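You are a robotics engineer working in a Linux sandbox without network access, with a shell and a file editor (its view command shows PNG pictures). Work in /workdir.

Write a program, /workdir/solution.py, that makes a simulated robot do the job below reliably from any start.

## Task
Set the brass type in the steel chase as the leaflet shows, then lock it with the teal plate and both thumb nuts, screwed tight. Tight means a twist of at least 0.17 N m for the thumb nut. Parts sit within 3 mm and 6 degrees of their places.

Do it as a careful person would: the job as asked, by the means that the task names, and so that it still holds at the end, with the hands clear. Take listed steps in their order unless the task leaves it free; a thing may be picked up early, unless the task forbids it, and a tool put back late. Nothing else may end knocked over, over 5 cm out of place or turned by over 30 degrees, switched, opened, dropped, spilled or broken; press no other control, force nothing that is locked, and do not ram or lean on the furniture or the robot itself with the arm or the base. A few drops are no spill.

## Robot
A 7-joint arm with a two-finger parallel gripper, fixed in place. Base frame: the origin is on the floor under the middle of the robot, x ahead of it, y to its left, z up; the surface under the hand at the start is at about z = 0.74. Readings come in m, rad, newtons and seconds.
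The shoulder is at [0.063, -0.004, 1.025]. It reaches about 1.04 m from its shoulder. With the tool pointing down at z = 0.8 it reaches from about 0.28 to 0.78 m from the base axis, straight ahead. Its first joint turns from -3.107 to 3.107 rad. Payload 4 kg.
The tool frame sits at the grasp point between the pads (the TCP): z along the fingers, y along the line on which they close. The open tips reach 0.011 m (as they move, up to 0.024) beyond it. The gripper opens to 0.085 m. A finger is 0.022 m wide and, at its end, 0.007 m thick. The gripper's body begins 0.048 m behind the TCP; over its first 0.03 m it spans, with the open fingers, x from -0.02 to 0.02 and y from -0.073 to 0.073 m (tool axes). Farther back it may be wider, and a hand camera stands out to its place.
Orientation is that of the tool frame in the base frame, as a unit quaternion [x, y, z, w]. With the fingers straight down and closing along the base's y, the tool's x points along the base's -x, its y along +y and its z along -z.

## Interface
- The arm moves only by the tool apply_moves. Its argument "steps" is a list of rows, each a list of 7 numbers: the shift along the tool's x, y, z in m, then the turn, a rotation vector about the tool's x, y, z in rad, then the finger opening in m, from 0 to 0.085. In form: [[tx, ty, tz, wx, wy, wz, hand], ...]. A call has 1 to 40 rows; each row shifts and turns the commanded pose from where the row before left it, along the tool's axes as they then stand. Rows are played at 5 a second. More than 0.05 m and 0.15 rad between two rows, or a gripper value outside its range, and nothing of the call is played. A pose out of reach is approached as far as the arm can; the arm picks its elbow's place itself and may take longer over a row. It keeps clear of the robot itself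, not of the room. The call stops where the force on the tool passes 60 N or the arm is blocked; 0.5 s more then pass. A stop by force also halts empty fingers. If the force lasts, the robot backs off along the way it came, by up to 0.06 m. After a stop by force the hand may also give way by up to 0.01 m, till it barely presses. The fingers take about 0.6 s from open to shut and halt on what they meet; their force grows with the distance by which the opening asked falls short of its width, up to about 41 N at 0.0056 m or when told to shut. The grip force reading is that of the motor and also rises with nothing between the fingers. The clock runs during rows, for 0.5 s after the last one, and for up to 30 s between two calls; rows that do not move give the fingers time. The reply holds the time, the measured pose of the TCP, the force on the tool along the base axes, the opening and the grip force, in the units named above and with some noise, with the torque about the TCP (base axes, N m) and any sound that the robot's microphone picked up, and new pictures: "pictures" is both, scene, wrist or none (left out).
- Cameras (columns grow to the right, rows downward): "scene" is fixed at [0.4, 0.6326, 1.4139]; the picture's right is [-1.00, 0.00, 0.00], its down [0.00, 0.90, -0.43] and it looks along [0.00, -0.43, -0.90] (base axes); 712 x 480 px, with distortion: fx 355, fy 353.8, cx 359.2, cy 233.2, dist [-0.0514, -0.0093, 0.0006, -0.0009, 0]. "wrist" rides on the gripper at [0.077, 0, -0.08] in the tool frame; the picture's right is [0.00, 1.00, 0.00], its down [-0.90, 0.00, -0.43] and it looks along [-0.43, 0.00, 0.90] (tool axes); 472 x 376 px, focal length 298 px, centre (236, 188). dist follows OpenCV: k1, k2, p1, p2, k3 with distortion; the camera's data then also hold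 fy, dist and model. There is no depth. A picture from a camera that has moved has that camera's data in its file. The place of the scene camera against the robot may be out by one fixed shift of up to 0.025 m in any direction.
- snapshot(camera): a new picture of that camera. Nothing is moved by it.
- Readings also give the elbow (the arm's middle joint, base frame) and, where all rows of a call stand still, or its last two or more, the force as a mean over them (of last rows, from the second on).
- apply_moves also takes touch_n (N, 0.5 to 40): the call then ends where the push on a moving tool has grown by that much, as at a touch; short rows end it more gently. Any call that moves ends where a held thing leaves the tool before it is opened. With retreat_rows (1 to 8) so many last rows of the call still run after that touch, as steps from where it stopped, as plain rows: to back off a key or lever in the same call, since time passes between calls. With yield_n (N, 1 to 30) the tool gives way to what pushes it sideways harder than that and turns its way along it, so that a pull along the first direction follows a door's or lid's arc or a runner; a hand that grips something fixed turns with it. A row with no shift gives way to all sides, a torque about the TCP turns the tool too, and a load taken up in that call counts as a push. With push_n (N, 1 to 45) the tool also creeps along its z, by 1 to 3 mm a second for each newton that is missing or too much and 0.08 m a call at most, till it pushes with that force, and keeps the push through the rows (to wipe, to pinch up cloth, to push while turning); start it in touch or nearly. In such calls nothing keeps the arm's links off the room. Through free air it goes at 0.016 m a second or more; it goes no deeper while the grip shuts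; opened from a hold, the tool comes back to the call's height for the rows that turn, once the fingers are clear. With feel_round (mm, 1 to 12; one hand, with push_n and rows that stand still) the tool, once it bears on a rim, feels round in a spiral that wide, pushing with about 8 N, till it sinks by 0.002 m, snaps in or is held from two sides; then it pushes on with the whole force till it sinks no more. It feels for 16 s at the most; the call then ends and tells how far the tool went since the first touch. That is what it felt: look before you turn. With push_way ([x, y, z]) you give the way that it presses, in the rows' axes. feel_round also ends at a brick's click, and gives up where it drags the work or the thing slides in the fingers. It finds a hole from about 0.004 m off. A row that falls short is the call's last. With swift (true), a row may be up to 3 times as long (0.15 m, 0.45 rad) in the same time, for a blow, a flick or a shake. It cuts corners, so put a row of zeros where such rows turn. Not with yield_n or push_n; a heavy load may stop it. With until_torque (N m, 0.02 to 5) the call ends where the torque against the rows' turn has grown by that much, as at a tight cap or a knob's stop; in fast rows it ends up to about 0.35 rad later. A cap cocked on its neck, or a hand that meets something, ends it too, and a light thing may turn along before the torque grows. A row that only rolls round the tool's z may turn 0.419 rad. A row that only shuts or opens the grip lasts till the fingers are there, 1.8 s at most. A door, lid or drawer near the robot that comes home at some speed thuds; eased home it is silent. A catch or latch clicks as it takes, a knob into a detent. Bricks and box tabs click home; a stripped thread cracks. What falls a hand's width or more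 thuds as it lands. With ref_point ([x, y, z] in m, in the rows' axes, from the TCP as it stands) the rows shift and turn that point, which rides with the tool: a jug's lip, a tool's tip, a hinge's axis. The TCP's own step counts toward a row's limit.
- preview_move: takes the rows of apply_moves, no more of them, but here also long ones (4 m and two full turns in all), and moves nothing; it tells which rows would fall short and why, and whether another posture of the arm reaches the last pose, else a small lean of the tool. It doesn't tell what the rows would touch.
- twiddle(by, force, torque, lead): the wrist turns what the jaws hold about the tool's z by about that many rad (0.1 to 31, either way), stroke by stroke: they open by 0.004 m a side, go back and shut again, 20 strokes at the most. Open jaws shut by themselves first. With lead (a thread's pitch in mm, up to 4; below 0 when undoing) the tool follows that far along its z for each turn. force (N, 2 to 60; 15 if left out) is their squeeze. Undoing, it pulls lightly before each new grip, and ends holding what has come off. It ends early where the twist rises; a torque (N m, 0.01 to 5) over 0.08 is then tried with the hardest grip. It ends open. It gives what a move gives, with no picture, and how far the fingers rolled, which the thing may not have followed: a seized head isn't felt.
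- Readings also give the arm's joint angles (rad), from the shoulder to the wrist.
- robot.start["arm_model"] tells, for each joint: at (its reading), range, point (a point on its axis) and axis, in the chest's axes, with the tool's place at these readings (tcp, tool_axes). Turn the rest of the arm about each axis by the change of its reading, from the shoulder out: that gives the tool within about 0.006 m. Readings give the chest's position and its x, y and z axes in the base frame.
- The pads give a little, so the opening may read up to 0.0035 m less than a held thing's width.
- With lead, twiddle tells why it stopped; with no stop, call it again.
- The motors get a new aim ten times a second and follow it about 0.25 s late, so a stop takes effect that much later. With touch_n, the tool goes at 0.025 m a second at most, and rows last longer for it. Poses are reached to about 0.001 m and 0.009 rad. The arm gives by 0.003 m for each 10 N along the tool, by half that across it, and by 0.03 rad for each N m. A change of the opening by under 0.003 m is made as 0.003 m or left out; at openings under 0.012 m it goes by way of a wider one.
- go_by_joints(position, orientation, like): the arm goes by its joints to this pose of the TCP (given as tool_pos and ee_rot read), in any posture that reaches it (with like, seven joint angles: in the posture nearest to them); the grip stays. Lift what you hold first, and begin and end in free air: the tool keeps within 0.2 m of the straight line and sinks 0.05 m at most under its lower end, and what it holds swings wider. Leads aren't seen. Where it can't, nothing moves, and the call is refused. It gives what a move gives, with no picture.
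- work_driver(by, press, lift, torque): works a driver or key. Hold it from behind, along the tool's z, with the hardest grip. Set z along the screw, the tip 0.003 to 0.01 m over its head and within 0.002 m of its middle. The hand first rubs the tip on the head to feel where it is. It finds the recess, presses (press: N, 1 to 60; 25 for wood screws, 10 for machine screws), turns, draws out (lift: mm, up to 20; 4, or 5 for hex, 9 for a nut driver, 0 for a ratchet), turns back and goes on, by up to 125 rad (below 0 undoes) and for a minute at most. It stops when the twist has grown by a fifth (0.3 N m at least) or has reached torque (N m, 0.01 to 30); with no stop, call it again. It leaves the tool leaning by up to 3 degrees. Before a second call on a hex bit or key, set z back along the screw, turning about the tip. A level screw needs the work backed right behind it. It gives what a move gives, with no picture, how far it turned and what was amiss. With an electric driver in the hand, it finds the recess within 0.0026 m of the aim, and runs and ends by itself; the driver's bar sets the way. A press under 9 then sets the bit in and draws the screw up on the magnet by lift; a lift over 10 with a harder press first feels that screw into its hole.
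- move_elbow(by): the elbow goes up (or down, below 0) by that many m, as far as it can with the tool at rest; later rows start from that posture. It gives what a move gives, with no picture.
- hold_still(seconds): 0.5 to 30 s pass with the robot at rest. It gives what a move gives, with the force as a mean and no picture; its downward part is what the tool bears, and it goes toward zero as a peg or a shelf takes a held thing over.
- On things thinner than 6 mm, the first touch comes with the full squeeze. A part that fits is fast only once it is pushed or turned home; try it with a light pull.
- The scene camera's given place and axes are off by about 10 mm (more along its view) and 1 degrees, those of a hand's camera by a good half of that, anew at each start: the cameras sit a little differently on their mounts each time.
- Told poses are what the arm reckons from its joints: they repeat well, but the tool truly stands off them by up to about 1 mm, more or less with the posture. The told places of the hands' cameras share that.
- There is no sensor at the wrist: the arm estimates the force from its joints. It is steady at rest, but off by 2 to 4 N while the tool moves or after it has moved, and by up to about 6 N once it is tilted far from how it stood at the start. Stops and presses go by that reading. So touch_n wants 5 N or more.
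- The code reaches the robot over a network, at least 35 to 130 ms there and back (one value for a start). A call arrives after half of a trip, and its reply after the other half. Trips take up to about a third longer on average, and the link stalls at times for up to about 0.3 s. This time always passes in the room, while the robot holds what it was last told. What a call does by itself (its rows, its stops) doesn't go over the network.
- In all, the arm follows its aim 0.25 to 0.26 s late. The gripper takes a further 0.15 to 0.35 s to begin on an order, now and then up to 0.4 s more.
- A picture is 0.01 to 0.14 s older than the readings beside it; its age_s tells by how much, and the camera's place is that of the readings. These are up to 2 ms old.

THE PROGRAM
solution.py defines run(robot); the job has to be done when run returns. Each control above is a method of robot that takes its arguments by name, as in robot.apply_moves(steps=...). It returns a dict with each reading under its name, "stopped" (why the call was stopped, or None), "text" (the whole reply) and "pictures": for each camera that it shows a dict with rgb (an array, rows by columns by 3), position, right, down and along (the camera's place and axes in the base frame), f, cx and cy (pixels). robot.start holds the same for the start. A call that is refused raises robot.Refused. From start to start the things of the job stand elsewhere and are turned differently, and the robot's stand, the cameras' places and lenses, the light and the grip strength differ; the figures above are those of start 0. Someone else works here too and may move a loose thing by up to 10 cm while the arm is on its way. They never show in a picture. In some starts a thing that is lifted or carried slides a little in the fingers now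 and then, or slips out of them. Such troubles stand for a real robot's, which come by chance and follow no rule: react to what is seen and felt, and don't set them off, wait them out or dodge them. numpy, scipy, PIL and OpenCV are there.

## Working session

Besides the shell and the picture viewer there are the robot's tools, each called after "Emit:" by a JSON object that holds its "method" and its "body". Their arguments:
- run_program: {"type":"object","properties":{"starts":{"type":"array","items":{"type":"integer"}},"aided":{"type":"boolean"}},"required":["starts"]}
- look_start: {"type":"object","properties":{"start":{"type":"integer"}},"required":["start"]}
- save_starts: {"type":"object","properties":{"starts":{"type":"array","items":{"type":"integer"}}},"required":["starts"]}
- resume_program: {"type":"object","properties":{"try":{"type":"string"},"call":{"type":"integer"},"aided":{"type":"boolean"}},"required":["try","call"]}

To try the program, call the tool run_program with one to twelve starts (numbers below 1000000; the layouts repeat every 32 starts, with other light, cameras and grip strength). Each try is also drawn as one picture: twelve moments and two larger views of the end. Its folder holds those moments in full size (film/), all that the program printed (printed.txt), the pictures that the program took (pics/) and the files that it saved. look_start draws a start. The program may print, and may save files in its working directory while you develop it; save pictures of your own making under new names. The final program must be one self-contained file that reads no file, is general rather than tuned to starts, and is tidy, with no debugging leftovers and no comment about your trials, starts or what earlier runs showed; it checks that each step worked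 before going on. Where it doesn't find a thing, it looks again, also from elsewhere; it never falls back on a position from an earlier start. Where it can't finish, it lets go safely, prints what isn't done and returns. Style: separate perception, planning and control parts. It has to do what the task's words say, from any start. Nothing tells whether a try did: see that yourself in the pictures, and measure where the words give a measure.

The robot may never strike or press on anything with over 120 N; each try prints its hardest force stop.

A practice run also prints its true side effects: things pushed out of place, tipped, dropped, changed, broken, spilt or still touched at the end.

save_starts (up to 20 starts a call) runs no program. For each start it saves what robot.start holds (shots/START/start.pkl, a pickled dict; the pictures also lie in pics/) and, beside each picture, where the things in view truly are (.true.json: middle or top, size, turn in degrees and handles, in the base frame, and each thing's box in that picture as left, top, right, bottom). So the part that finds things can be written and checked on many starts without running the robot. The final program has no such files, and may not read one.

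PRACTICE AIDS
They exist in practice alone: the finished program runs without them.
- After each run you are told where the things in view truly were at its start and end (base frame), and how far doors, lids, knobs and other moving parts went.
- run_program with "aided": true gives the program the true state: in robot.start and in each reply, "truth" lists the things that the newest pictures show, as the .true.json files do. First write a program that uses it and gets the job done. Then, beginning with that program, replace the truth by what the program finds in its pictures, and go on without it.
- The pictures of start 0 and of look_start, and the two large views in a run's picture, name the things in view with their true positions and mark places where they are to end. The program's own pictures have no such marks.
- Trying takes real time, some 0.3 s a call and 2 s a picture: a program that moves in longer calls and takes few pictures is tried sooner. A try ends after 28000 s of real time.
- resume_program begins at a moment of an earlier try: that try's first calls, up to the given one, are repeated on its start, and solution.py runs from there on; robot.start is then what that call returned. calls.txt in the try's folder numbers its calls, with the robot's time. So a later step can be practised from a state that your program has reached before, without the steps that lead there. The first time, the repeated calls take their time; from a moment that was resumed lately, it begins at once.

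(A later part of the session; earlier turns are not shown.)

```bash
cd /workdir; cat src/e_parts.py
```

```text
# =============================================================================
# Perception: finding the parts
# =============================================================================

class Part:
    """A part where it was last seen. A die whose glyph was not legible has only a stand-in kind."""

    def __init__(self, kind, T, score=0.0, known=True):
        self.kind, self.T, self.score, self.known = kind, T, score, known
        self.flat = False
        self.handled = False

    @property
    def p(self):
        return self.T[:3, 3]

    @property
    def box(self):
        return self.T, self.kind.half

    @property
    def corners(self):
        return carry(self.T, CORNERS * self.kind.half)

    @property
    def uprightness(self):
        """1 where it stands as it will in the chase, 0 on its side, -1 upside down."""
        return round(max(T[2, 2] for T in self.poses()))

    def poses(self):
        """All the poses that look the same."""
        return [self.T @ pose(R) for R in self.kind.turns]

    def is_double_of(self, other):
        """Whether both are too close together to be two things."""
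        stacked = abs(self.p[2] - other.p[2]) > 0.014 and not self.kind.name == other.kind.name == "nut"
        return distance_across(self.p, other.p) < 0.011 and not stacked

    def at(self, T):
        twin = copy.copy(self)
        twin.T = T
        return twin

    def fit(self, views, slack, **options):
        """The part moved onto its edges in the pictures, and the share of them that was found."""
        T, share = fit_edges(views, self.T, self.kind.edges, self.kind.blocks(), slack, **options)
        return self.at(T), share


class Evidence:
    """The agreement maps of a view, without the pixels that known things account for."""

    def __init__(self, view, bench):
        self.view = bench.prepare(view)
        self.free = view.seen.copy()
        self.stack = None

    def account_for(self, part):
        paint(self.view, self.free, part.corners, 0.0)
        self.stack = None

    def maps(self):
        """All maps in one tall image with blank borders; its second channel marks usable pixels."""
        if self.stack is None:
            both = np.stack([self.view.agreement * self.free, np.broadcast_to(self.free, self.view.agreement.shape)], -1)
            self.stack = np.vstack(np.pad(both, ((0, 0), (1, 1), (1, 1), (0, 0))))
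        return self.stack

    def layer(self, image):
        return np.dstack([image * self.free, self.free])

    def partness(self):
        return self.layer(self.view.agreement[[BRASS, WOOD, FACE]].max(0))


def project_many(view, points, Rs, ps):
    """The pixels of a shape's points for many poses at once."""
    R = (view.T[:3, :3].T @ Rs).astype(np.float32)
    t = ((ps - view.eye) @ view.T[:3, :3]).astype(np.float32)
    c = R @ points.T.astype(np.float32) + t[:, :, None]
    scale = np.float32(view.camera.focal) / np.maximum(c[:, 2], 1e-3)
    return c[:, 0] * scale + np.float32(view.camera.centre[0]), c[:, 1] * scale + np.float32(view.camera.centre[1])


def skin_scores(skin, Rs, ps, evidence):
    """For each pose: the area that agrees with the pictures less that which does not, and the area seen."""
    points, normals, areas, kinds = skin
    sums = np.zeros((len(Rs), 2))
    for e in evidence:
        rows, columns = e.free.shape
        to_eye = np.einsum("bji,bj->bi", Rs, e.view.eye - ps)
        facing = to_eye @ normals.T / np.linalg.norm(to_eye, axis=1, keepdims=True)
        front = facing.max(0) > 0
        u, v = project_many(e.view, points[front], Rs, ps)
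        v = np.clip(v + 1, 0, rows + 1) + (kinds[front] * (rows + 2)).astype(np.float32)
        values = cv2.remap(e.maps(), np.clip(u + 1, 0, columns + 1), v, cv2.INTER_LINEAR)
        weights = np.clip(facing[:, front], 0, None) * areas[front] / np.linalg.norm(e.view.eye - ps[0])
        sums += (weights[:, None] @ values)[:, 0]
    return sums.T


def climb(score, T, spread, rounds=7, count=160):
    """Search round a pose for the highest score; spread gives the shifts and turns to begin with."""
    random = np.random.default_rng(0)
    mean, root = np.zeros(6), np.diag(spread)
    for _ in range(rounds):
        steps = mean + random.standard_normal((count, 6)) @ root
        steps[0] = mean
        scores = score(turn(steps[:, 3:]) @ T[:3, :3], T[:3, 3] + steps[:, :3])
        best = steps[np.argsort(-scores)[:count // 7]]
        root = np.linalg.cholesky(0.75 * np.cov(best.T) + 0.25 * root.T @ root + 1e-14 * np.eye(6)).T
        mean = best.mean(0)
    T = pose(turn(mean[3:]) @ T[:3, :3], T[:3, 3] + mean[:3])
    return T, float(score(T[None, :3, :3], T[None, :3, 3])[0])


class GlyphMatch:
    """Correlates a die's glyph, as it would look from each view near a given pose, with the pictures."""

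    CELL = 0.6 * MM

    def __init__(self, kind, T, evidence):
        self.terms = []
        nx, ny = (kind.half[:2] / self.CELL).astype(int)
        x, y = np.meshgrid(np.arange(-nx, nx + 1) * self.CELL, np.arange(-ny, ny + 1) * self.CELL)
        points = np.stack([x, y, np.full(x.shape, kind.half[2])], -1)
        for e in evidence:
            to_eye = carry(inverse(T), e.view.eye) - kind.half[2] * UP
            distance = np.linalg.norm(to_eye)
            if to_eye[2] < 0.4 * distance:
                continue
            lag = to_eye[:2] / to_eye[2] * RELIEF
            top, middle, foot = [self.stencil(kind, x.shape, k * lag) for k in (0, 0.5, 1)]
            look = np.maximum(top, 0.25 * np.maximum(middle, foot))
            look = cv2.GaussianBlur(look, (0, 0), 0.6 * distance / e.view.camera.focal / self.CELL)
            used = (abs(points[..., :2] - lag) < kind.half[:2] - 0.7 * MM).all(-1) | (top > 0.5)
            pixels = e.view.project(carry(T, points))
            clear = sample(e.free, pixels, border=cv2.BORDER_CONSTANT) > 0.9
            if (clear & used).sum() > 0.7 * used.sum():
                used &= clear
                look = look[used] - look[used].mean()
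                weight = used.sum() * self.CELL ** 2 * to_eye[2] / distance ** 2
                self.terms.append((e.view, points[used], look / np.linalg.norm(look), weight))
        self.weight = sum(term[3] for term in self.terms)

    @classmethod
    def stencil(cls, kind, shape, offset):
        fine = np.zeros((shape[0] * 4, shape[1] * 4), np.uint8)
        middle = np.array(fine.shape[::-1]) / 2 - 0.5
        loops = [(((np.array(loop) * MM + offset) * 4 / cls.CELL + middle) * 16).astype(np.int32) for loop in kind.glyph]
        cv2.fillPoly(fine, loops, 255, shift=4)
        return cv2.resize(fine, shape[::-1], interpolation=cv2.INTER_AREA).astype(np.float32) / 255

    def __call__(self, Rs, ps):
        total = np.zeros(len(Rs))
        for view, points, look, weight in self.terms:
            values = cv2.remap(view.light, *project_many(view, points, Rs, ps), cv2.INTER_LINEAR)
            values -= values.mean(1, keepdims=True)
            total += weight * (values @ look) / (np.linalg.norm(values, axis=1) + 1e-6)
        return total / max(self.weight, 1e-9)


def polish(kind, T, evidence, spread, rounds=6):
    """The best pose near T by colours and glyph. Returns it, its score and the glyph's correlation."""
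    match = GlyphMatch(kind, T, evidence) if kind.glyph else None
    weight = 2.0 * match.weight if match else 0.0

    def score(Rs, ps):
        total = skin_scores(kind.fine_skin, Rs, ps, evidence)[0]
        return total + weight * (match(Rs, ps) - 0.6) if weight else total

    T, value = climb(score, T, spread, rounds, 100)
    return T, value, float(match(T[None, :3, :3], T[None, :3, 3])[0]) if weight else None


def read_die(stand_in, T, evidence):
    """Tell which die this is and which way its glyph points, where a view shows its face."""
    names = ["border"] if stand_in.name == "border" else [name for name in GLYPHS if name != "border"]
    steps = np.array(list(itertools.product(np.arange(-2, 3) * 1.2 * MM, np.arange(-2, 3) * 1.2 * MM, (-0.2, -0.1, 0, 0.1, 0.2))))
    spins = turn(steps[:, 2:] * UP)
    facing = sorted(evidence, key=lambda e: -T[:3, 2] @ (e.view.eye - T[:3, 3]) / np.sum((e.view.eye - T[:3, 3]) ** 2))
    readings = []
    for name in names:
        kind = KINDS[name]
        for quarter in range(0, 4 // len(kind.turns), 2 if name == "border" else 1):
            start = T @ pose(rot_z(quarter * np.pi / 2))
            match = GlyphMatch(kind, start, facing[:2])
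            if match.terms:
                Rs, ps = start[:3, :3] @ spins, carry(start, steps * (1, 1, 0))
                scores = match(Rs, ps)
                readings.append((scores.max(), kind, pose(Rs[scores.argmax()], ps[scores.argmax()])))
    readings.sort(key=lambda reading: -reading[0])
    fits = [(kind, *polish(kind, start, evidence, freely(0.8 * MM, 0.06)))
            for score, kind, start in readings[:4] if score > max(0.5, readings[0][0] - 0.15)]
    fits = [fit for fit in fits if fit[3] is not None and fit[3] > 0.7]
    if not fits:
        return None
    kind, T, score, _ = max(fits, key=lambda fit: fit[2])
    return Part(kind, T, score)


def read_nut(spot, evidence, bench):
    """The nut near a spot if the pictures show its dark bore in a bright ring, else None."""
    kind, views = KINDS["nut"], [e.view for e in evidence]
    rings = np.array([(x, y, 0) for r in (1.8, 4.8, 8) for x, y in arc(0, 0, r * MM, r * MM, 0, 315, 8)])

    def contrast(Rs, ps):
        lights = [cv2.remap(v.light, *project_many(v, rings, Rs, ps), cv2.INTER_LINEAR) for v in views]
        ratios = [light[:, :8].mean(1) / (np.sort(light[:, 8:])[:, :4].mean(1) + 1) for light in lights]
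        return 1 - np.minimum(ratios, 1.5).mean(0)

    span = np.arange(-12, 12.1, 1.2) * MM
    ps = (*spot[:2], bench.table) + np.array(list(itertools.product(span, span, np.arange(11, 32, 3) * MM)))
    start = pose(p=ps[contrast(np.tile(np.eye(3), (len(ps), 1, 1)), ps).argmax()])
    top, score = climb(contrast, start, np.array([MM] * 3 + [0] * 3), 4)
    if score < 0.45:
        return None
    leans = [np.zeros(3)] + [0.33 * level(a) for a in np.radians(np.arange(0, 360, 60))]
    guesses = [Part(kind, top @ pose(turn(lean)) @ shift(z=-kind.half[2])) for lean in leans]
    nut, share = max((guess.fit(views, freely(2 * MM, 0.15)) for guess in guesses), key=lambda fit: fit[1])
    return nut if share > 0.35 else None


def rough_poses(kind, rest, spot, evidence, bench):
    """The best of many poses in which a kind of part could rest near a spot."""
    offsets = np.linspace(-1, 1, 7) * (0.024 if kind.name == "border" else 0.008)
    turn_span = 360 if kind.glyph and abs(rest[2, 2]) < 0.5 else 180
    steps = np.array(list(itertools.product(offsets, offsets, np.radians(np.arange(0, turn_span, 15)))))
    ps = (spot + steps) * (1, 1, 0)
    ps[:, 2] = bench.ground(ps) + abs(rest[2]) @ kind.half
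    Rs = turn(steps[:, 2:] * UP) @ rest
    scores = skin_scores(kind.coarse_skin, Rs, ps, evidence)[0]
    return scores.max(), pose(Rs[scores.argmax()], ps[scores.argmax()])


def doubt_of(kind, T, evidence):
    """What a guess has to make up for by its size alone."""
    return 0.4 * skin_scores(kind.coarse_skin, T[None, :3, :3], T[None, :3, 3], evidence)[1, 0]


def identify(spot, evidence, bench):
    """The die, spacer or nut that best explains the pictures round a spot."""
    guesses = [(*rough_poses(KINDS[name], rest, spot, evidence, bench), KINDS[name])
               for name in ("K", "border", "spacer") for rest in KINDS[name].rests]
    guesses.sort(key=lambda guess: -guess[0])
    fits = []
    for score, T, kind in guesses[:7]:
        if score > max(0.5 * guesses[0][0], 0):
            spread = freely(0.012 * max(kind.size) ** 0.4, 0.003 / max(kind.size))
            spread[3:5] = 0.003 / min(kind.size[:2])
            fits.append((kind, *climb(lambda Rs, ps: skin_scores(kind.coarse_skin, Rs, ps, evidence)[0], T, spread)))
    parts = []
    fits = sorted(((score - doubt_of(kind, T, evidence), kind, T) for kind, T, score in fits), key=lambda fit: -fit[0])
    for score, kind, T in fits[:4]:
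        if score < fits[0][0] - 0.4 * abs(fits[0][0]):
            break
        part = read_die(kind, T, evidence) if kind.glyph else None
        if part is None:
            T, score, _ = polish(kind, T, evidence, freely(MM, 0.05))
            part = Part(kind, T, score, known=not kind.glyph)
        parts.append(part)
    best = max(parts, key=lambda part: part.score - doubt_of(part.kind, part.T, evidence), default=None)
    if best is None or not best.known:
        return read_nut(spot if best is None else best.p, evidence, bench) or best
    return best


def settle(part, evidence, bench):
    """Sharpen a part's pose, and lay it exactly flat if it rests on one of its faces."""
    views = [e.view for e in evidence]
    if part.known:
        part = part.fit(views, freely(2 * MM, 0.1), reaches=(4, 3, 2, 2))[0]
    flat = part.at(squared_to(part.T, UP))
    sway = abs(part.corners - flat.corners)[:, 2].max()
    grounds = np.unique(bench.ground(np.vstack([part.corners, part.p])))
    bottom = flat.corners[:, 2].min()
    ground = grounds[abs(grounds - bottom).argmin()]
    doubt = 1 if part.known else 2
    if sway > (3 if len(grounds) == 1 else 1.2) * MM * doubt or abs(ground - bottom) > 2.5 * MM * doubt:
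        return part
    flat.T[2, 3] += ground - bottom
    flat.flat = True
    if part.known:
        return flat.fit(views, levelly(2 * MM, 0.1), reaches=(3, 2))[0]
    return flat.at(polish(part.kind, flat.T, evidence, levelly(MM, 0.05))[0])


def agreement_of(part, evidence):
    """How well the part's outline is filled with its colours, from -1 to 1."""
    good, seen = skin_scores(part.kind.fine_skin, part.T[None, :3, :3], part.p[None], evidence)
    return float(good[0] / (seen[0] + 1e-9))


def nearest_evidence(evidence, point, count=6):
    seeing = [e for e in evidence if e.view.sees(point, 5)]
    return sorted(seeing, key=lambda e: np.linalg.norm(e.view.eye - point))[:count]


def from_above(maps, pixels):
    """The mean of the views' maps, each a value and a weight, on a grid."""
    sums = sum(sample(m, p, border=cv2.BORDER_CONSTANT) for m, p in zip(maps, pixels))
    return sums[..., 0] / (sums[..., 1] + 0.3)


def read_plate(T, evidence, bench):
    """The plate near a pose, turned so that its holes are where the pictures show them, and how well it fits."""
    kind = KINDS["plate"]
    T, score, _ = polish(kind, T, evidence, freely(4 * MM, 0.06), 10)
    holes = [(HOLE_X + dx * MM, s * STUD_Y + dy * MM, kind.half[2])
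             for s in (-1, 1) for dx in (-2, 0, 2) for dy in (-2, 0, 2)]

    def tealness(side):
        return sum(sample(e.layer(e.view.agreement[TEAL] - 1)[..., 0], e.view.project(carry(side.T, holes))[None]).sum()
                   for e in evidence)

    part = settle(min((Part(kind, T @ pose(rot_z(a)), score) for a in (0, np.pi)), key=tealness), evidence, bench)
    return part, part.fit([e.view for e in evidence], freely(0.3 * MM, 0.005), reaches=(2,))[1]


def leaning_plates(T, evidence):
    """The best few poses for a plate that leans on something or lies on top of it, near pose T."""
    skin = KINDS["plate"].coarse_skin
    starts = [T @ pose(rot_x(tip) @ rot_y(lean), height * UP) for height in (0.008, 0.025)
              for tip, lean in ((0, 0), (0.25, 0), (-0.25, 0), (0, 0.5), (0, -0.5), (0, 1.0), (0, -1.0))]
    fits = [climb(lambda Rs, ps: skin_scores(skin, Rs, ps, evidence)[0], start, freely(7 * MM, 0.15), 10)
            for start in starts]
    return [T for T, _ in sorted(fits, key=lambda fit: -fit[1])[:3]]


def find_plate(evidence, bench, around=None, radius=0.0):
    """The plate, or None."""
    grid = bench.grid(2 * MM, bench.table + 0.013, around, radius + 0.07)
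    teal = from_above([e.layer(e.view.agreement[TEAL]) for e in evidence], [e.view.project(grid) for e in evidence])
    _, labels, stats, _ = cv2.connectedComponentsWithStats((teal > 0.2).astype(np.uint8))
    for label in 1 + np.nonzero((stats[1:, cv2.CC_STAT_AREA] > 300) & (stats[1:, cv2.CC_STAT_AREA] < 2600))[0]:
        middle, size, degrees = cv2.minAreaRect(grid[labels == label][:, :2] / np.float32(MM))
        spot = np.array([middle[0] * MM, middle[1] * MM, bench.table + 0.008])
        near = nearest_evidence(evidence, spot)
        if not near or around is not None and distance_across(spot, around) > radius:
            continue
        T = pose(rot_z(np.radians(degrees + 90 * (size[0] > size[1]))), spot)
        fits = [read_plate(T, near, bench)]
        if fits[0][1] < 0.6:
            fits += [read_plate(start, near, bench) for start in leaning_plates(T, near)]
        part, share = max(fits, key=lambda fit: fit[1])
        if share > 0.3 and agreement_of(part, near) > 0.5:
            return part
    return None


def find_parts(views, bench, loose, fitted, around=None, radius=0.0):
    """The parts that the views show besides the known loose and fitted ones, all over the bench or round a point."""
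    evidence = [Evidence(view, bench) for view in views]
    for e, part in itertools.product(evidence, loose + fitted):
        e.account_for(part)
    parts = []

    def take(part):
        parts.append(part)
        for e in evidence:
            e.account_for(part)

    plate = find_plate(evidence, bench, around, radius)
    if plate is not None:
        take(plate)
    grid = bench.grid(2 * MM, bench.table + 0.014, around, radius)
    grid[..., 2] = np.maximum(grid[..., 2], bench.ground(grid) + 0.008)
    pixels = [e.view.project(grid).astype(np.float32) for e in evidence]

    def partness():
        return cv2.GaussianBlur(from_above([e.partness() for e in evidence], pixels), (0, 0), 1.5)

    too_big = cv2.morphologyEx((partness() > -0.3).astype(np.uint8), cv2.MORPH_OPEN, np.ones((31, 31)),
                               borderValue=0)
    untried = 1 - cv2.dilate(too_big, np.ones((9, 9)))
    for _ in range(45):
        _, strength, _, (i, j) = cv2.minMaxLoc(partness() * untried)
        if strength < 0.2:
            break
        cv2.circle(untried, (i, j), 4, 0, -1)
        near = nearest_evidence(evidence, grid[j, i])
        part = identify(grid[j, i].astype(float), near, bench) if len(near) > 1 else None
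        if part is None or any(part.is_double_of(other) for other in loose + fitted + parts):
            continue
        if agreement_of(part, near) > (0.2 if part.known and part.kind.material == BRASS else 0.45):
            take(settle(part, near, bench))
    return parts


def confirm(part, views, bench, others, slack, axes=np.eye(3)):
    """The part as fresh pictures show it near where it is thought to be, or None if it is not there."""
    evidence = [Evidence(view, bench) for view in views]
    if not part.known:
        return part if agreement_of(part, evidence) > 0.3 else None
    covers = [other.box for other in others if np.linalg.norm(other.p - part.p) < 0.1]
    seen, share = part.fit(views, slack, covers=covers, reaches=(6, 4, 3, 2), axes=axes)
    match = GlyphMatch(part.kind, seen.T, evidence) if part.kind.glyph else None
    if match and match.terms:
        good = match(seen.T[None, :3, :3], seen.p[None])[0] > 0.65
    else:
        good = share > 0.35 and agreement_of(seen, evidence) > 0.2
    if good and len(views) == 1:
        seen = seen.at(pose(seen.T[:3, :3], part.p + doubt_distance(seen.p - part.p, views[0].eye - part.p, slack, axes)))
    return seen if good else None


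def doubt_distance(step, ray, slack, axes):
    """The likeliest true shift for one seen in a single picture, which tells little along its ray."""
    along = np.outer(ray, ray) / (ray @ ray)
    sureness = (np.eye(3) - along) / (0.15 * MM) ** 2 + along / (2 * MM) ** 2
    return np.linalg.solve(sureness + axes @ np.diag(slack[:3] ** -2.0) @ axes.T, sureness @ step)


class World:
    """The bench, the loose parts on it and the numbers of the places in the chase that are filled."""

    def __init__(self, bench):
        self.bench = bench
        self.loose = []
        self.filled = set()
        self.setbacks = []

    @property
    def chase(self):
        return self.bench.chase

    def in_place(self, number):
        kind, T = PLACES[number]
        return Part(kind, self.chase @ T)

    def fitted(self):
        return [self.in_place(number) for number in sorted(self.filled)]

    def sits_in(self, part, number):
        """Whether a part is the one that belongs in a place, and stands there."""
        home = self.in_place(number)
        return part.known and part.kind is home.kind and any(
            np.all(abs(error[:3, 3]) < PLACE_SLACK) and np.linalg.norm(turn_vector(error[:3, :3])) < PLACE_TURN
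            for error in inverse(home.T) @ np.array(part.poses()))

    def parts(self, without=None):
        return [part for part in self.loose if part is not without] + self.fitted()

    def update(self, views, around=None, radius=0.0):
        """Replace what was known round a point, or all over the bench, by what the views show."""
        stay = [part for part in self.loose if around is not None and distance_across(part.p, around) > radius]
        found = find_parts(views, self.bench, stay, self.fitted(), around, radius)
        for part in found:
            part.handled = any(old.handled and distance_across(old.p, part.p) < 0.012 for old in self.loose)
        self.loose = stay + found

    def setbacks_near(self, T):
        """How often a grasp at about this tool pose has failed."""
        return sum(np.linalg.norm(T[:3, 3] - failed[:3, 3]) < 0.012 and np.trace(T[:3, :3].T @ failed[:3, :3]) > 2.9
                   for failed in self.setbacks)

    def part_at(self, point, radius):
        near = [part for part in self.loose if distance_across(part.p, point) < radius]
        return min(near, key=lambda part: distance_across(part.p, point), default=None)

    def refit_chase(self, views, slack, held=()):
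        """Move the chase onto its edges in fresh pictures. Returns whether they were found."""
        covers = [(part.T, part.kind.half + 1.5 * MM) for part in [*self.parts(), *held]]
        middle = shift(*CHASE_MIDDLE)
        points, ways, numbers = CHASE_EDGES
        blocks = [np.array(block) - CHASE_MIDDLE for block in CHASE_BLOCKS]
        T, share = fit_edges(views, self.chase @ middle, (points - CHASE_MIDDLE, ways, numbers), blocks,
                             slack, covers, (6, 4, 3, 2, 2))
        if share > 0.5:
            self.bench.chase = T @ inverse(middle)
        return share > 0.5
```

```bash
cd /workdir; cat src/f_paths.py src/g_grasps.py
```

```text
# =============================================================================
# Planning: paths and viewpoints
# =============================================================================

# The hand and what it holds travel this high over the table, above all that lies on it.
HOVER = 0.048


class Obstacles:
    """Boxes to keep clear of."""

    def __init__(self, boxes):
        self.T, self.half = pack(boxes)

    def distances(self, points):
        """From each point to each box."""
        local = np.einsum("bji,abj->abi", self.T[:, :3, :3], points[:, None] - self.T[:, :3, 3])
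        return np.linalg.norm(np.maximum(abs(local) - self.half, 0), axis=2)

    def clearances(self, T, shapes, most=0.01):
        """How far each box is from the shapes that ride on pose T, up to most."""
        poses, halves = T @ shapes[0], shapes[1]
        a, b = np.nonzero(self.distances(poses[:, :3, 3]) < np.linalg.norm(halves, axis=1)[:, None] + most)
        out = np.full(len(self.T), most)
        np.minimum.at(out, b, gaps(poses[a], halves[a], self.T[b], self.half[b]))
        return out

    def clearance(self, T, shapes):
        return self.clearances(T, shapes).min()


def air_limits(world):
    """What bounds the room in which the hand travels."""
    bench = world.bench
    return Obstacles([bench.top(HOVER - 6 * MM), *bench.walls(), *(part.box for part in world.loose)])


@functools.lru_cache(maxsize=64)
def hand_shapes(opening, held=None):
    """The boxes of the hand and of what it holds, in the tool's frame."""
    return pack(hand_boxes(opening) + ([held.box] if held else []))


def lowest(T, shapes):
    poses = T @ shapes[0]
    return (poses[:, 2, 3] - (abs(poses[:, 2, :3]) * shapes[1]).sum(1)).min()


def lifted(T, shapes, world):
    """The pose straight above T at which the hand may travel."""
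    T = shift(z=max(0.0, world.bench.table + HOVER - lowest(T, shapes))) @ T
    limits = air_limits(world)
    for rise in np.arange(0, 0.05, 0.005):
        if limits.clearance(shift(z=rise) @ T, shapes) > 5 * MM:
            return shift(z=rise) @ T
    return T


def lean_and_yaw(R):
    """Split a tool orientation into a lean about a level axis and a yaw."""
    axis = np.cross(-UP, R[:, 2])
    size = np.linalg.norm(axis)
    lean = axis / size * np.arctan2(size, -R[2, 2]) if size > 1e-9 else np.zeros(3)
    return lean, heading(turn(-lean) @ R @ DOWN)


def straight_path(start, goal, step=0.045):
    """Poses on a straight line; the hand yaws the way round that the last joint allows."""
    (lean0, yaw0), (lean1, yaw1) = lean_and_yaw(start[:3, :3]), lean_and_yaw(goal[:3, :3])
    way = goal[:3, 3] - start[:3, 3]
    short = wrap(yaw1 - yaw0)
    for yaw in (short, short - np.copysign(2 * np.pi, short), short):
        angle = np.hypot(yaw, np.linalg.norm(lean1 - lean0))
        n = max(1, int(np.ceil(max(np.linalg.norm(way) / step, angle / 0.13))))
        poses = [pose(turn(lean0 + (lean1 - lean0) * t) @ rot_z(yaw0 + yaw * t) @ DOWN, start[:3, 3] + way * t)
                 for t in np.linspace(0, 1, n + 1)]
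        rolls = [q[6] for q in map(joint_angles, poses) if q is not None]
        if np.all(abs(np.diff(rolls)) < np.pi):
            break
    return poses[1:]


def viewpoint(target, distance, yaw, slant=0.0, toward=None):
    """The tool pose whose camera looks at target, slanted from the vertical toward a bearing."""
    upright = rot_z(yaw) @ rot_y(np.arcsin(-CAMERA_MOUNT[0, 2])) @ DOWN
    toward = yaw if toward is None else toward
    R = turn(slant * np.array([np.sin(toward), -np.cos(toward), 0])) @ upright
    eye = np.asarray(target) - distance * R @ CAMERA_MOUNT[:3, 2]
    return pose(R, eye - R @ CAMERA_MOUNT[:3, 3])


def bearing(point):
    return np.arctan2(point[1] - SHOULDER[1], point[0] - SHOULDER[0])


def plan_view(target, distance, slant, toward, joints, is_free):
    """A handy, free tool pose for a look at target, as near to the wished direction as can be."""
    for farther, outward in itertools.product((0, 0.04, 0.08, 0.14), (0, 0.15, 0.3, 0.45, 0.6)):
        lean = slant * level(toward) + outward * level(bearing(target))
        options = []
        for yaw in bearing(target) + np.radians(np.arange(30, 331, 30)):
            T = viewpoint(target, distance + farther, yaw, np.linalg.norm(lean), np.arctan2(lean[1], lean[0]))
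            if reachable(T):
                q = joint_angles(T)
                options.append((np.linalg.norm(q - joints) + 2 * (q[3] - 1.5) ** 2 + 3 * (1 + T[2, 2]), T))
        for _, T in sorted(options, key=lambda option: option[0]):
            if is_free(T):
                return T
    return None


def plan_route(start, goal, shapes, world):
    """Waypoints of a free way between two poses in the air, or None."""
    limits = air_limits(world)
    allowed = min(0.0, limits.clearance(start, shapes) - MM)
    room = min(0.03, joint_room(start) - 0.01)
    ends = [start[:3, 3], goal[:3, 3]]
    way = bearing(np.mean(ends, 0))
    hub = pose(rot_z(way + np.pi) @ DOWN, SHOULDER * (1, 1, 0) + 0.46 * level(way) + (world.bench.table + 0.17) * UP)

    def works(route):
        poses = [start]
        for waypoint in route:
            poses += straight_path(poses[-1], waypoint, 0.03)
        if any(joint_room(T) < room or joint_angles(T) is None for T in poses[1:]):
            return False
        steps = np.diff([joint_angles(T) for T in poses[1:]], axis=0)
        return np.all(abs(steps) < 0.7) and all(limits.clearance(T, shapes) > allowed for T in poses[1:])

    for by_hub, (rise, inward) in itertools.product((False, True), ((0, 0), (0.03, 0), (0.06, 0.03), (0.12, 0.08))):
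        first, last = [pose(p=rise * UP - inward * level(bearing(T[:3, 3]))) @ T for T in (start, goal)]
        route = [first] * (rise > 0) + [hub] * by_hub + [last] * (rise > 0) + [goal]
        if works(route):
            return route
    return None


# =============================================================================
# Planning: grasps and places to put things down
# =============================================================================

# How high over a part's foot the finger tips hold it on its way into the chase.
TYPE_HOLD, PLATE_HOLD, NUT_HOLD = 0.011, 0.0058, 0.0035
LEANS = np.radians((0, -12, 12, -22, 22, -32, 32, -40, 40, -50, 50, -58, 58, -68, 68))
LEAST_ROOM = 1.3 * MM


class Grasp:
    """A part's pose, the tool's pose in its frame, its width between the pads and the jaws' spare room."""

    def __init__(self, part, tips, R, width, cost=0.0):
        self.part, self.width, self.cost = part, width, cost
        self.tool = pose(R, tips - tip_reach(width) * R[:, 2])
        self.spare = 0.012

    @property
    def goal(self):
        return self.part.T @ self.tool

    @property
    def opening(self):
        return self.width + self.spare

    def on(self, part):
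        """The same grasp on the part where it lies elsewhere."""
        twin = copy.copy(self)
        twin.part = part
        return twin


def surroundings(world, without=None):
    """All that the hand may not touch near the table: the loose parts come first, the flat ground last."""
    bench = world.bench
    return Obstacles([part.box for part in world.parts(without)] + chase_boxes(world.chase) + bench.walls()
                     + [(T, half + (MM, MM, 0)) for T, half in bench.boards] + [bench.top()])


def approach(T):
    """The way that leads out of a grasp at T: as steeply up as the pads allow."""
    back = UP - (UP @ T[:3, 1]) * T[:3, 1]
    return back / np.linalg.norm(back)


def grasp_room(grasp, T, obstacles):
    """The least room round the hand as it comes to T and shuts."""
    return min(obstacles.clearance(T, hand_shapes(grasp.opening)), obstacles.clearance(T, hand_shapes(grasp.width)),
               obstacles.clearance(pose(p=0.015 * approach(T)) @ T, hand_shapes(grasp.opening)))


def can_take(grasp, obstacles):
    """Whether the hand gets to the grasp, with narrower jaws if need be."""
    if not reachable(grasp.goal) or not reachable(shift(z=0.045) @ grasp.goal):
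        return False
    for spare in (0.012, 0.007) if grasp.part.known else (0.015, 0.010):
        grasp.spare = spare
        if grasp_room(grasp, grasp.goal, obstacles) > LEAST_ROOM:
            return True
    return False


def fitting_grasps(part):
    """The grasps from straight above with which a part that stands flat can go into its place."""
    kind, grasps = part.kind, []
    half = kind.half
    if kind.name == "plate":
        holds, spin, width = [(0, y, PLATE_HOLD) for y in (0, -0.01, 0.01)], np.pi / 2, kind.size[0]
    elif kind.name == "nut":
        holds, spin, width = [(0, 0, NUT_HOLD)], 0.0, kind.size[0]
    else:
        shifts = (0, -0.012, 0.012) if kind.name == "border" else (max(0.0, PAD_HALF + 1.2 * MM - half[0]),)
        holds, spin, width = [(x, 0, TYPE_HOLD) for x in shifts], 0.0, DEPTH
    for T, hold, side in itertools.product(part.poses(), holds, (0, np.pi)):
        if part.flat and part.known and T[2, 2] > 0.99:
            grasps.append(Grasp(part.at(T), hold - half[2] * UP, rot_z(spin + side) @ DOWN, width,
                                100 * np.hypot(*hold[:2]) + 0.3 * (side > 0)))
    return grasps


def plan_fitting(part, place, world, obstacles):
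    """The best grasp that takes the part straight to a place in the chase, or None."""
    grasps = [grasp for grasp in fitting_grasps(part)
              if reachable(world.chase @ place @ grasp.tool) and can_take(grasp, obstacles)]
    return min(grasps, default=None, key=lambda grasp: (
        grasp.cost - 100 * grasp.spare - 300 * min(grasp_room(grasp, grasp.goal, obstacles), 3 * MM)
        - 3 * min(joint_room(grasp.goal), 0.3)))


def pad_cover(kind, tips, R):
    """The area of the part's side that a pad covers, and how far its middle is from the part's."""
    low, high = kind.body
    across = np.nonzero(abs(R[:, 1]) < 0.5)[0]
    cells = (np.indices((12, 12)).reshape(2, -1).T + 0.5) / 12
    if kind.name == "nut":
        low, high = (-0.006, -0.006, low[2]), (0.006, 0.006, high[2])
    low, high = np.array(low), np.array(high)
    window = np.maximum(low, tips - 0.03)[across], np.minimum(high, tips + 0.03)[across]
    points = np.zeros((len(cells), 3))
    points[:, across] = window[0] + cells * (window[1] - window[0])
    local = (points - tips) @ R
    under = (abs(local[:, 0]) < PAD_HALF - MM) & (local[:, 2] < -0.5 * MM) & (local[:, 2] > -0.03)
    if not under.any():
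        return 0.0, 0.0
    return under.mean() * np.prod(window[1] - window[0]), np.linalg.norm(points[under].mean(0))


def underside(part):
    """The one of the part's own directions that points down."""
    return -squared_to(part.T, UP)[2, :3].round()


def loose_grasps(part):
    """Grasps across any two faces that stand about upright, with the hand leaning along them."""
    kind, down, grasps = part.kind, underside(part), []
    twins = [part.at(T) for T in part.poses()[:9]] if kind.name == "nut" else [part]
    axes = [k for k in ((1,) if kind.name == "nut" else range(3)) if kind.size[k] < 0.06 and down[k] == 0]
    least_area = (40 if min(kind.size) < 0.013 else 90) * MM ** 2
    asides = [a for a in np.array((0, -4, 4, -8, 8, -15, 15, -28, 28)) * MM if abs(a) < 0.009 + max(kind.size) / 6]
    for axis, sign, lean, aside in itertools.product(axes, (-1, 1), LEANS, asides):
        y = sign * np.eye(3)[axis]
        z = turn(lean * y) @ down
        R = np.c_[np.cross(y, z), y, z]
        drop = R[:, 0] @ down
        deepest = (abs(down) @ kind.half - 2.3 * MM - PAD_HALF * abs(drop) - aside * drop) / np.cos(lean)
        for deep in np.unique(np.minimum(np.array((6, 3, 0.5, -2, -4)) * MM, deepest)):
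            tips = deep * z + aside * R[:, 0]
            area, offset = pad_cover(kind, tips, R)
            if area > least_area:
                cost = 80 * MM ** 2 / min(area, 220 * MM ** 2) + 50 * offset + 0.4 * (axis == 2) + 0.3 * (axis != 1)
                grasps += [Grasp(twin, tips, R, kind.size[axis], cost) for twin in twins]
    return grasps


def free_spots(part, world):
    """Level spots within easy reach that have room for the part and the hand, the best first."""
    bench = world.bench
    radius = np.linalg.norm(np.sort(part.kind.half)[1:])
    spots = bench.grid(0.012, 0.0).reshape(-1, 3).astype(float)
    spots[:, 2] = bench.ground(spots)
    away = spots - bench.middle
    reach = np.hypot(*(spots - SHOULDER)[:, :2].T)
    good = (away[:, 0] > 0.05 + radius - bench.FRONT) & (away[:, 0] < 0.13) & (abs(away[:, 1]) < 0.42)
    good &= (reach > 0.38) & (reach < 0.66)
    for angle in np.radians(np.arange(0, 360, 30)):
        good &= bench.ground(spots + (radius + 0.008) * level(angle)) == spots[:, 2]
    spots, reach = spots[good], reach[good]
    things = Obstacles([other.box for other in world.parts(part)] + chase_boxes(world.chase))
    room = things.distances(spots + 0.01 * UP).min(1) - radius
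    costs = -4 * np.minimum(room, 0.06) + 0.3 * np.linalg.norm(spots - part.p, axis=1) + 0.6 * abs(reach - 0.53)
    chosen = []
    for k in np.argsort(costs):
        if room[k] > 0.012 and len(chosen) < 10 and all(distance_across(spots[k], s) > 0.035 for s in chosen):
            chosen.append(spots[k])
    return chosen


def standing_on(part, down):
    """The part at the origin's level, with one of its own directions pointing down."""
    R = Rotation.align_vectors([-UP], [down])[0].as_matrix()
    twin = part.at(pose(R, abs(down) @ part.kind.half * UP))
    twin.flat = twin.handled = True
    return twin


def carrying_options(part, downs):
    """Costs, grasps and the ways in which these could stand the part down again, the handiest first."""
    options = []
    rests = [standing_on(part, down) for down in downs]
    for grasp, rest in itertools.product(loose_grasps(part), rests):
        T = rest.T @ grasp.tool
        floor = lowest(T, hand_shapes(grasp.width)) if abs(T[2, 1]) < 0.1 else 0.0
        if floor > 1.5 * MM:
            leans = np.arccos(np.minimum([-T[2, 2], -grasp.goal[2, 2]], 1))
            options.append((grasp.cost + leans @ leans - 200 * min(floor, 3 * MM), grasp, rest))
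    return sorted(options, key=lambda option: option[0])


def better_sides(part):
    """The sides, a quarter turn away, on which the part would stand more upright."""
    return [down for down in np.vstack([np.eye(3), -np.eye(3)])
            if down @ underside(part) == 0 and standing_on(part, down).uprightness > part.uprightness]


def plan_landing(grasp, rest, spots, obstacles, is_wanted):
    """The part as it lies when this grasp has stood it on one of the spots, or None."""
    def ease(end):
        T = end.T @ grasp.tool
        return min(joint_room(T), 0.5) - 0.1 * abs(joint_angles(T)[6])

    for spot in spots:
        ends = [rest.at(pose(rot_z(yaw), spot) @ rest.T) for yaw in np.radians(np.arange(0, 360, 20))]
        ends = [end for end in ends if joint_room(end.T @ grasp.tool) > 0.15]
        for end in sorted(ends, key=ease, reverse=True)[:9]:
            if grasp_room(grasp, end.T @ grasp.tool, obstacles) > LEAST_ROOM and is_wanted(end):
                return end
    return None


def plan_move(part, world, is_wanted):
    """A grasp and a free spot for a part, stood more upright where that can be done.

    is_wanted judges the part as it would then lie. Returns the grasp and that part, or None.
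    """
    obstacles, spots = surroundings(world, part), free_spots(part, world)
    for downs in (better_sides(part) if part.known or part.handled else [], [underside(part)]):
        options = [(cost + world.setbacks_near(grasp.goal) - 3 * min(joint_room(grasp.goal), 0.25), grasp, rest)
                   for cost, grasp, rest in carrying_options(part, downs) if reachable(grasp.goal)]
        options.sort(key=lambda option: option[0])
        takeable = ((grasp, rest) for _, grasp, rest in options if can_take(grasp, obstacles))
        for grasp, rest in itertools.islice(takeable, 8):
            end = plan_landing(grasp, rest, spots, obstacles, is_wanted)
            if end is not None:
                return grasp, end
    return None


def plan_rearranging(part, place, world):
    """A move that brings a part nearer to the state in which it can go into its place, or None."""
    obstacles, turning = surroundings(world, part), {}

    def is_wanted(end):
        if end.uprightness == 1:
            return not end.known or plan_fitting(end, place, world, obstacles) is not None
        side = tuple(underside(end))
        if side not in turning:
            turning[side] = [grasp for _, grasp, _ in carrying_options(end, better_sides(end))[:40]]
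        grasps = (grasp.on(end) for grasp in turning[side] if joint_room(end.T @ grasp.tool) > 0.2)
        return any(can_take(grasp, obstacles) for grasp in itertools.islice(grasps, 6))

    return plan_move(part, world, is_wanted)


def plan_dragging(plate, world):
    """For a plate too far out to be gripped: how to press on it, and where to slide it. Or None."""
    obstacles = surroundings(world, plate)
    grasps = sorted(loose_grasps(plate), key=lambda grasp: grasp.cost)[:120]
    presses = []
    for lean, side in itertools.product(np.radians((12, -12, 22, -22, 32, -32)), (0, np.pi)):
        R = rot_z(side) @ rot_y(lean) @ DOWN
        presses.append(Grasp(plate, plate.kind.half * UP - np.sign(-R[2, 0]) * PAD_HALF * R[:, 0], R, 0.05))
    body = pack([(np.eye(4), plate.kind.half - MM)])
    touching = obstacles.clearances(plate.T, body) < 0
    spins = np.radians((0, -20, 20, -40, 40))
    slides = sorted(itertools.product((0.02, 0.04, 0.07, 0.1, 0.13), spins, (0, -0.5, 0.5, -1, 1)),
                    key=lambda slide: slide[0] + 0.06 * abs(slide[1]) + 0.01 * abs(slide[2]))
    for distance, spin, aside in slides:
        way = -distance * level(bearing(plate.p) + aside)
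        path = [pose(rot_z(spin * t) @ plate.T[:3, :3], plate.p + way * t) for t in np.linspace(0, 1, 6)]
        if any((obstacles.clearances(T, body)[~touching] < 0).any() for T in path):
            continue
        end = plate.at(path[-1])
        if not any(joint_room(end.T @ grasp.tool) > 0.25 for grasp in grasps):
            continue
        for press in presses:
            if can_take(press, obstacles) and all(
                    reachable(T @ press.tool) and obstacles.clearance(T @ press.tool, hand_shapes(press.opening)) > 0
                    for T in path):
                return press, end
    return None


def plan_clearing(part, world):
    """A move for one of the part's neighbours that makes room round it, or None."""
    neighbours = [other for other in world.loose
                  if other is not part and Obstacles([part.box]).clearances(np.eye(4), pack([other.box]), 0.04)[0] < 0.03]
    for other in sorted(neighbours, key=lambda other: distance_across(other.p, part.p)):
        move = plan_move(other, world, lambda end: distance_across(end.p, part.p) > 0.08)
        if move is not None:
            return other, move
    return None


def plan_standing_down(held, grasp, tool, world):
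    """Where to put a part that is in the hand but cannot go on: on a free spot, or else where it was."""
    rest = standing_on(held, underside(held.at(tool @ held.T)))
    spots = [spot for spot in free_spots(held.at(tool @ held.T), world)
             if all(distance_across(spot, failed[:3, 3]) > 0.03 for failed in world.setbacks)]
    return plan_landing(grasp, rest, spots, surroundings(world), lambda _: True) or grasp.part


def holds_well(held, grasp):
    """Whether a part sits in the fingers nearly enough as it was meant to."""
    meant = inverse(grasp.tool)
    along, _, down = held.p - meant[:3, 3]
    tilt = np.arccos(min(held.T[:3, 2] @ meant[:3, 2], 1))
    return abs(along) < 3 * MM and -2 * MM < down < 2.5 * MM and tilt < np.radians(5)


def in_the_way(number, world):
    """The loose part that lies in or near a place, or None."""
    home = world.in_place(number)
    room = Obstacles([(home.T @ shift(x=0.006), home.kind.half + (0.005, 0.007, 0.03))])
    return next((part for part in world.loose if room.clearance(np.eye(4), pack([part.box])) < 0), None)


def choose_part(kind, world):
    """The loose part that is, or is likeliest to be, of a kind; None if there is none."""
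    wanted = [PLACES[number][0] for number in range(len(PLACES)) if number not in world.filled]
    seen = [part.kind for part in world.loose if part.known]

    def cost(part):
        if part.known and part.kind is kind:
            doubt = 0.0
        elif not part.known and kind.glyph:
            doubt = 2.0 + 2.0 * ((part.kind.name == "border") != (kind.name == "border"))
        elif seen.count(part.kind) > wanted.count(part.kind) or not part.known:
            doubt = 4.0
        else:
            return np.inf
        failures = sum(distance_across(part.p, failed[:3, 3]) < 0.03 for failed in world.setbacks)
        return doubt + failures + 0.5 * (part.uprightness < 1) + 0.3 * (not part.flat) + distance_across(part.p, world.bench.middle)

    part = min(world.loose, key=cost, default=None)
    return part if part is not None and cost(part) < 7 else None
```

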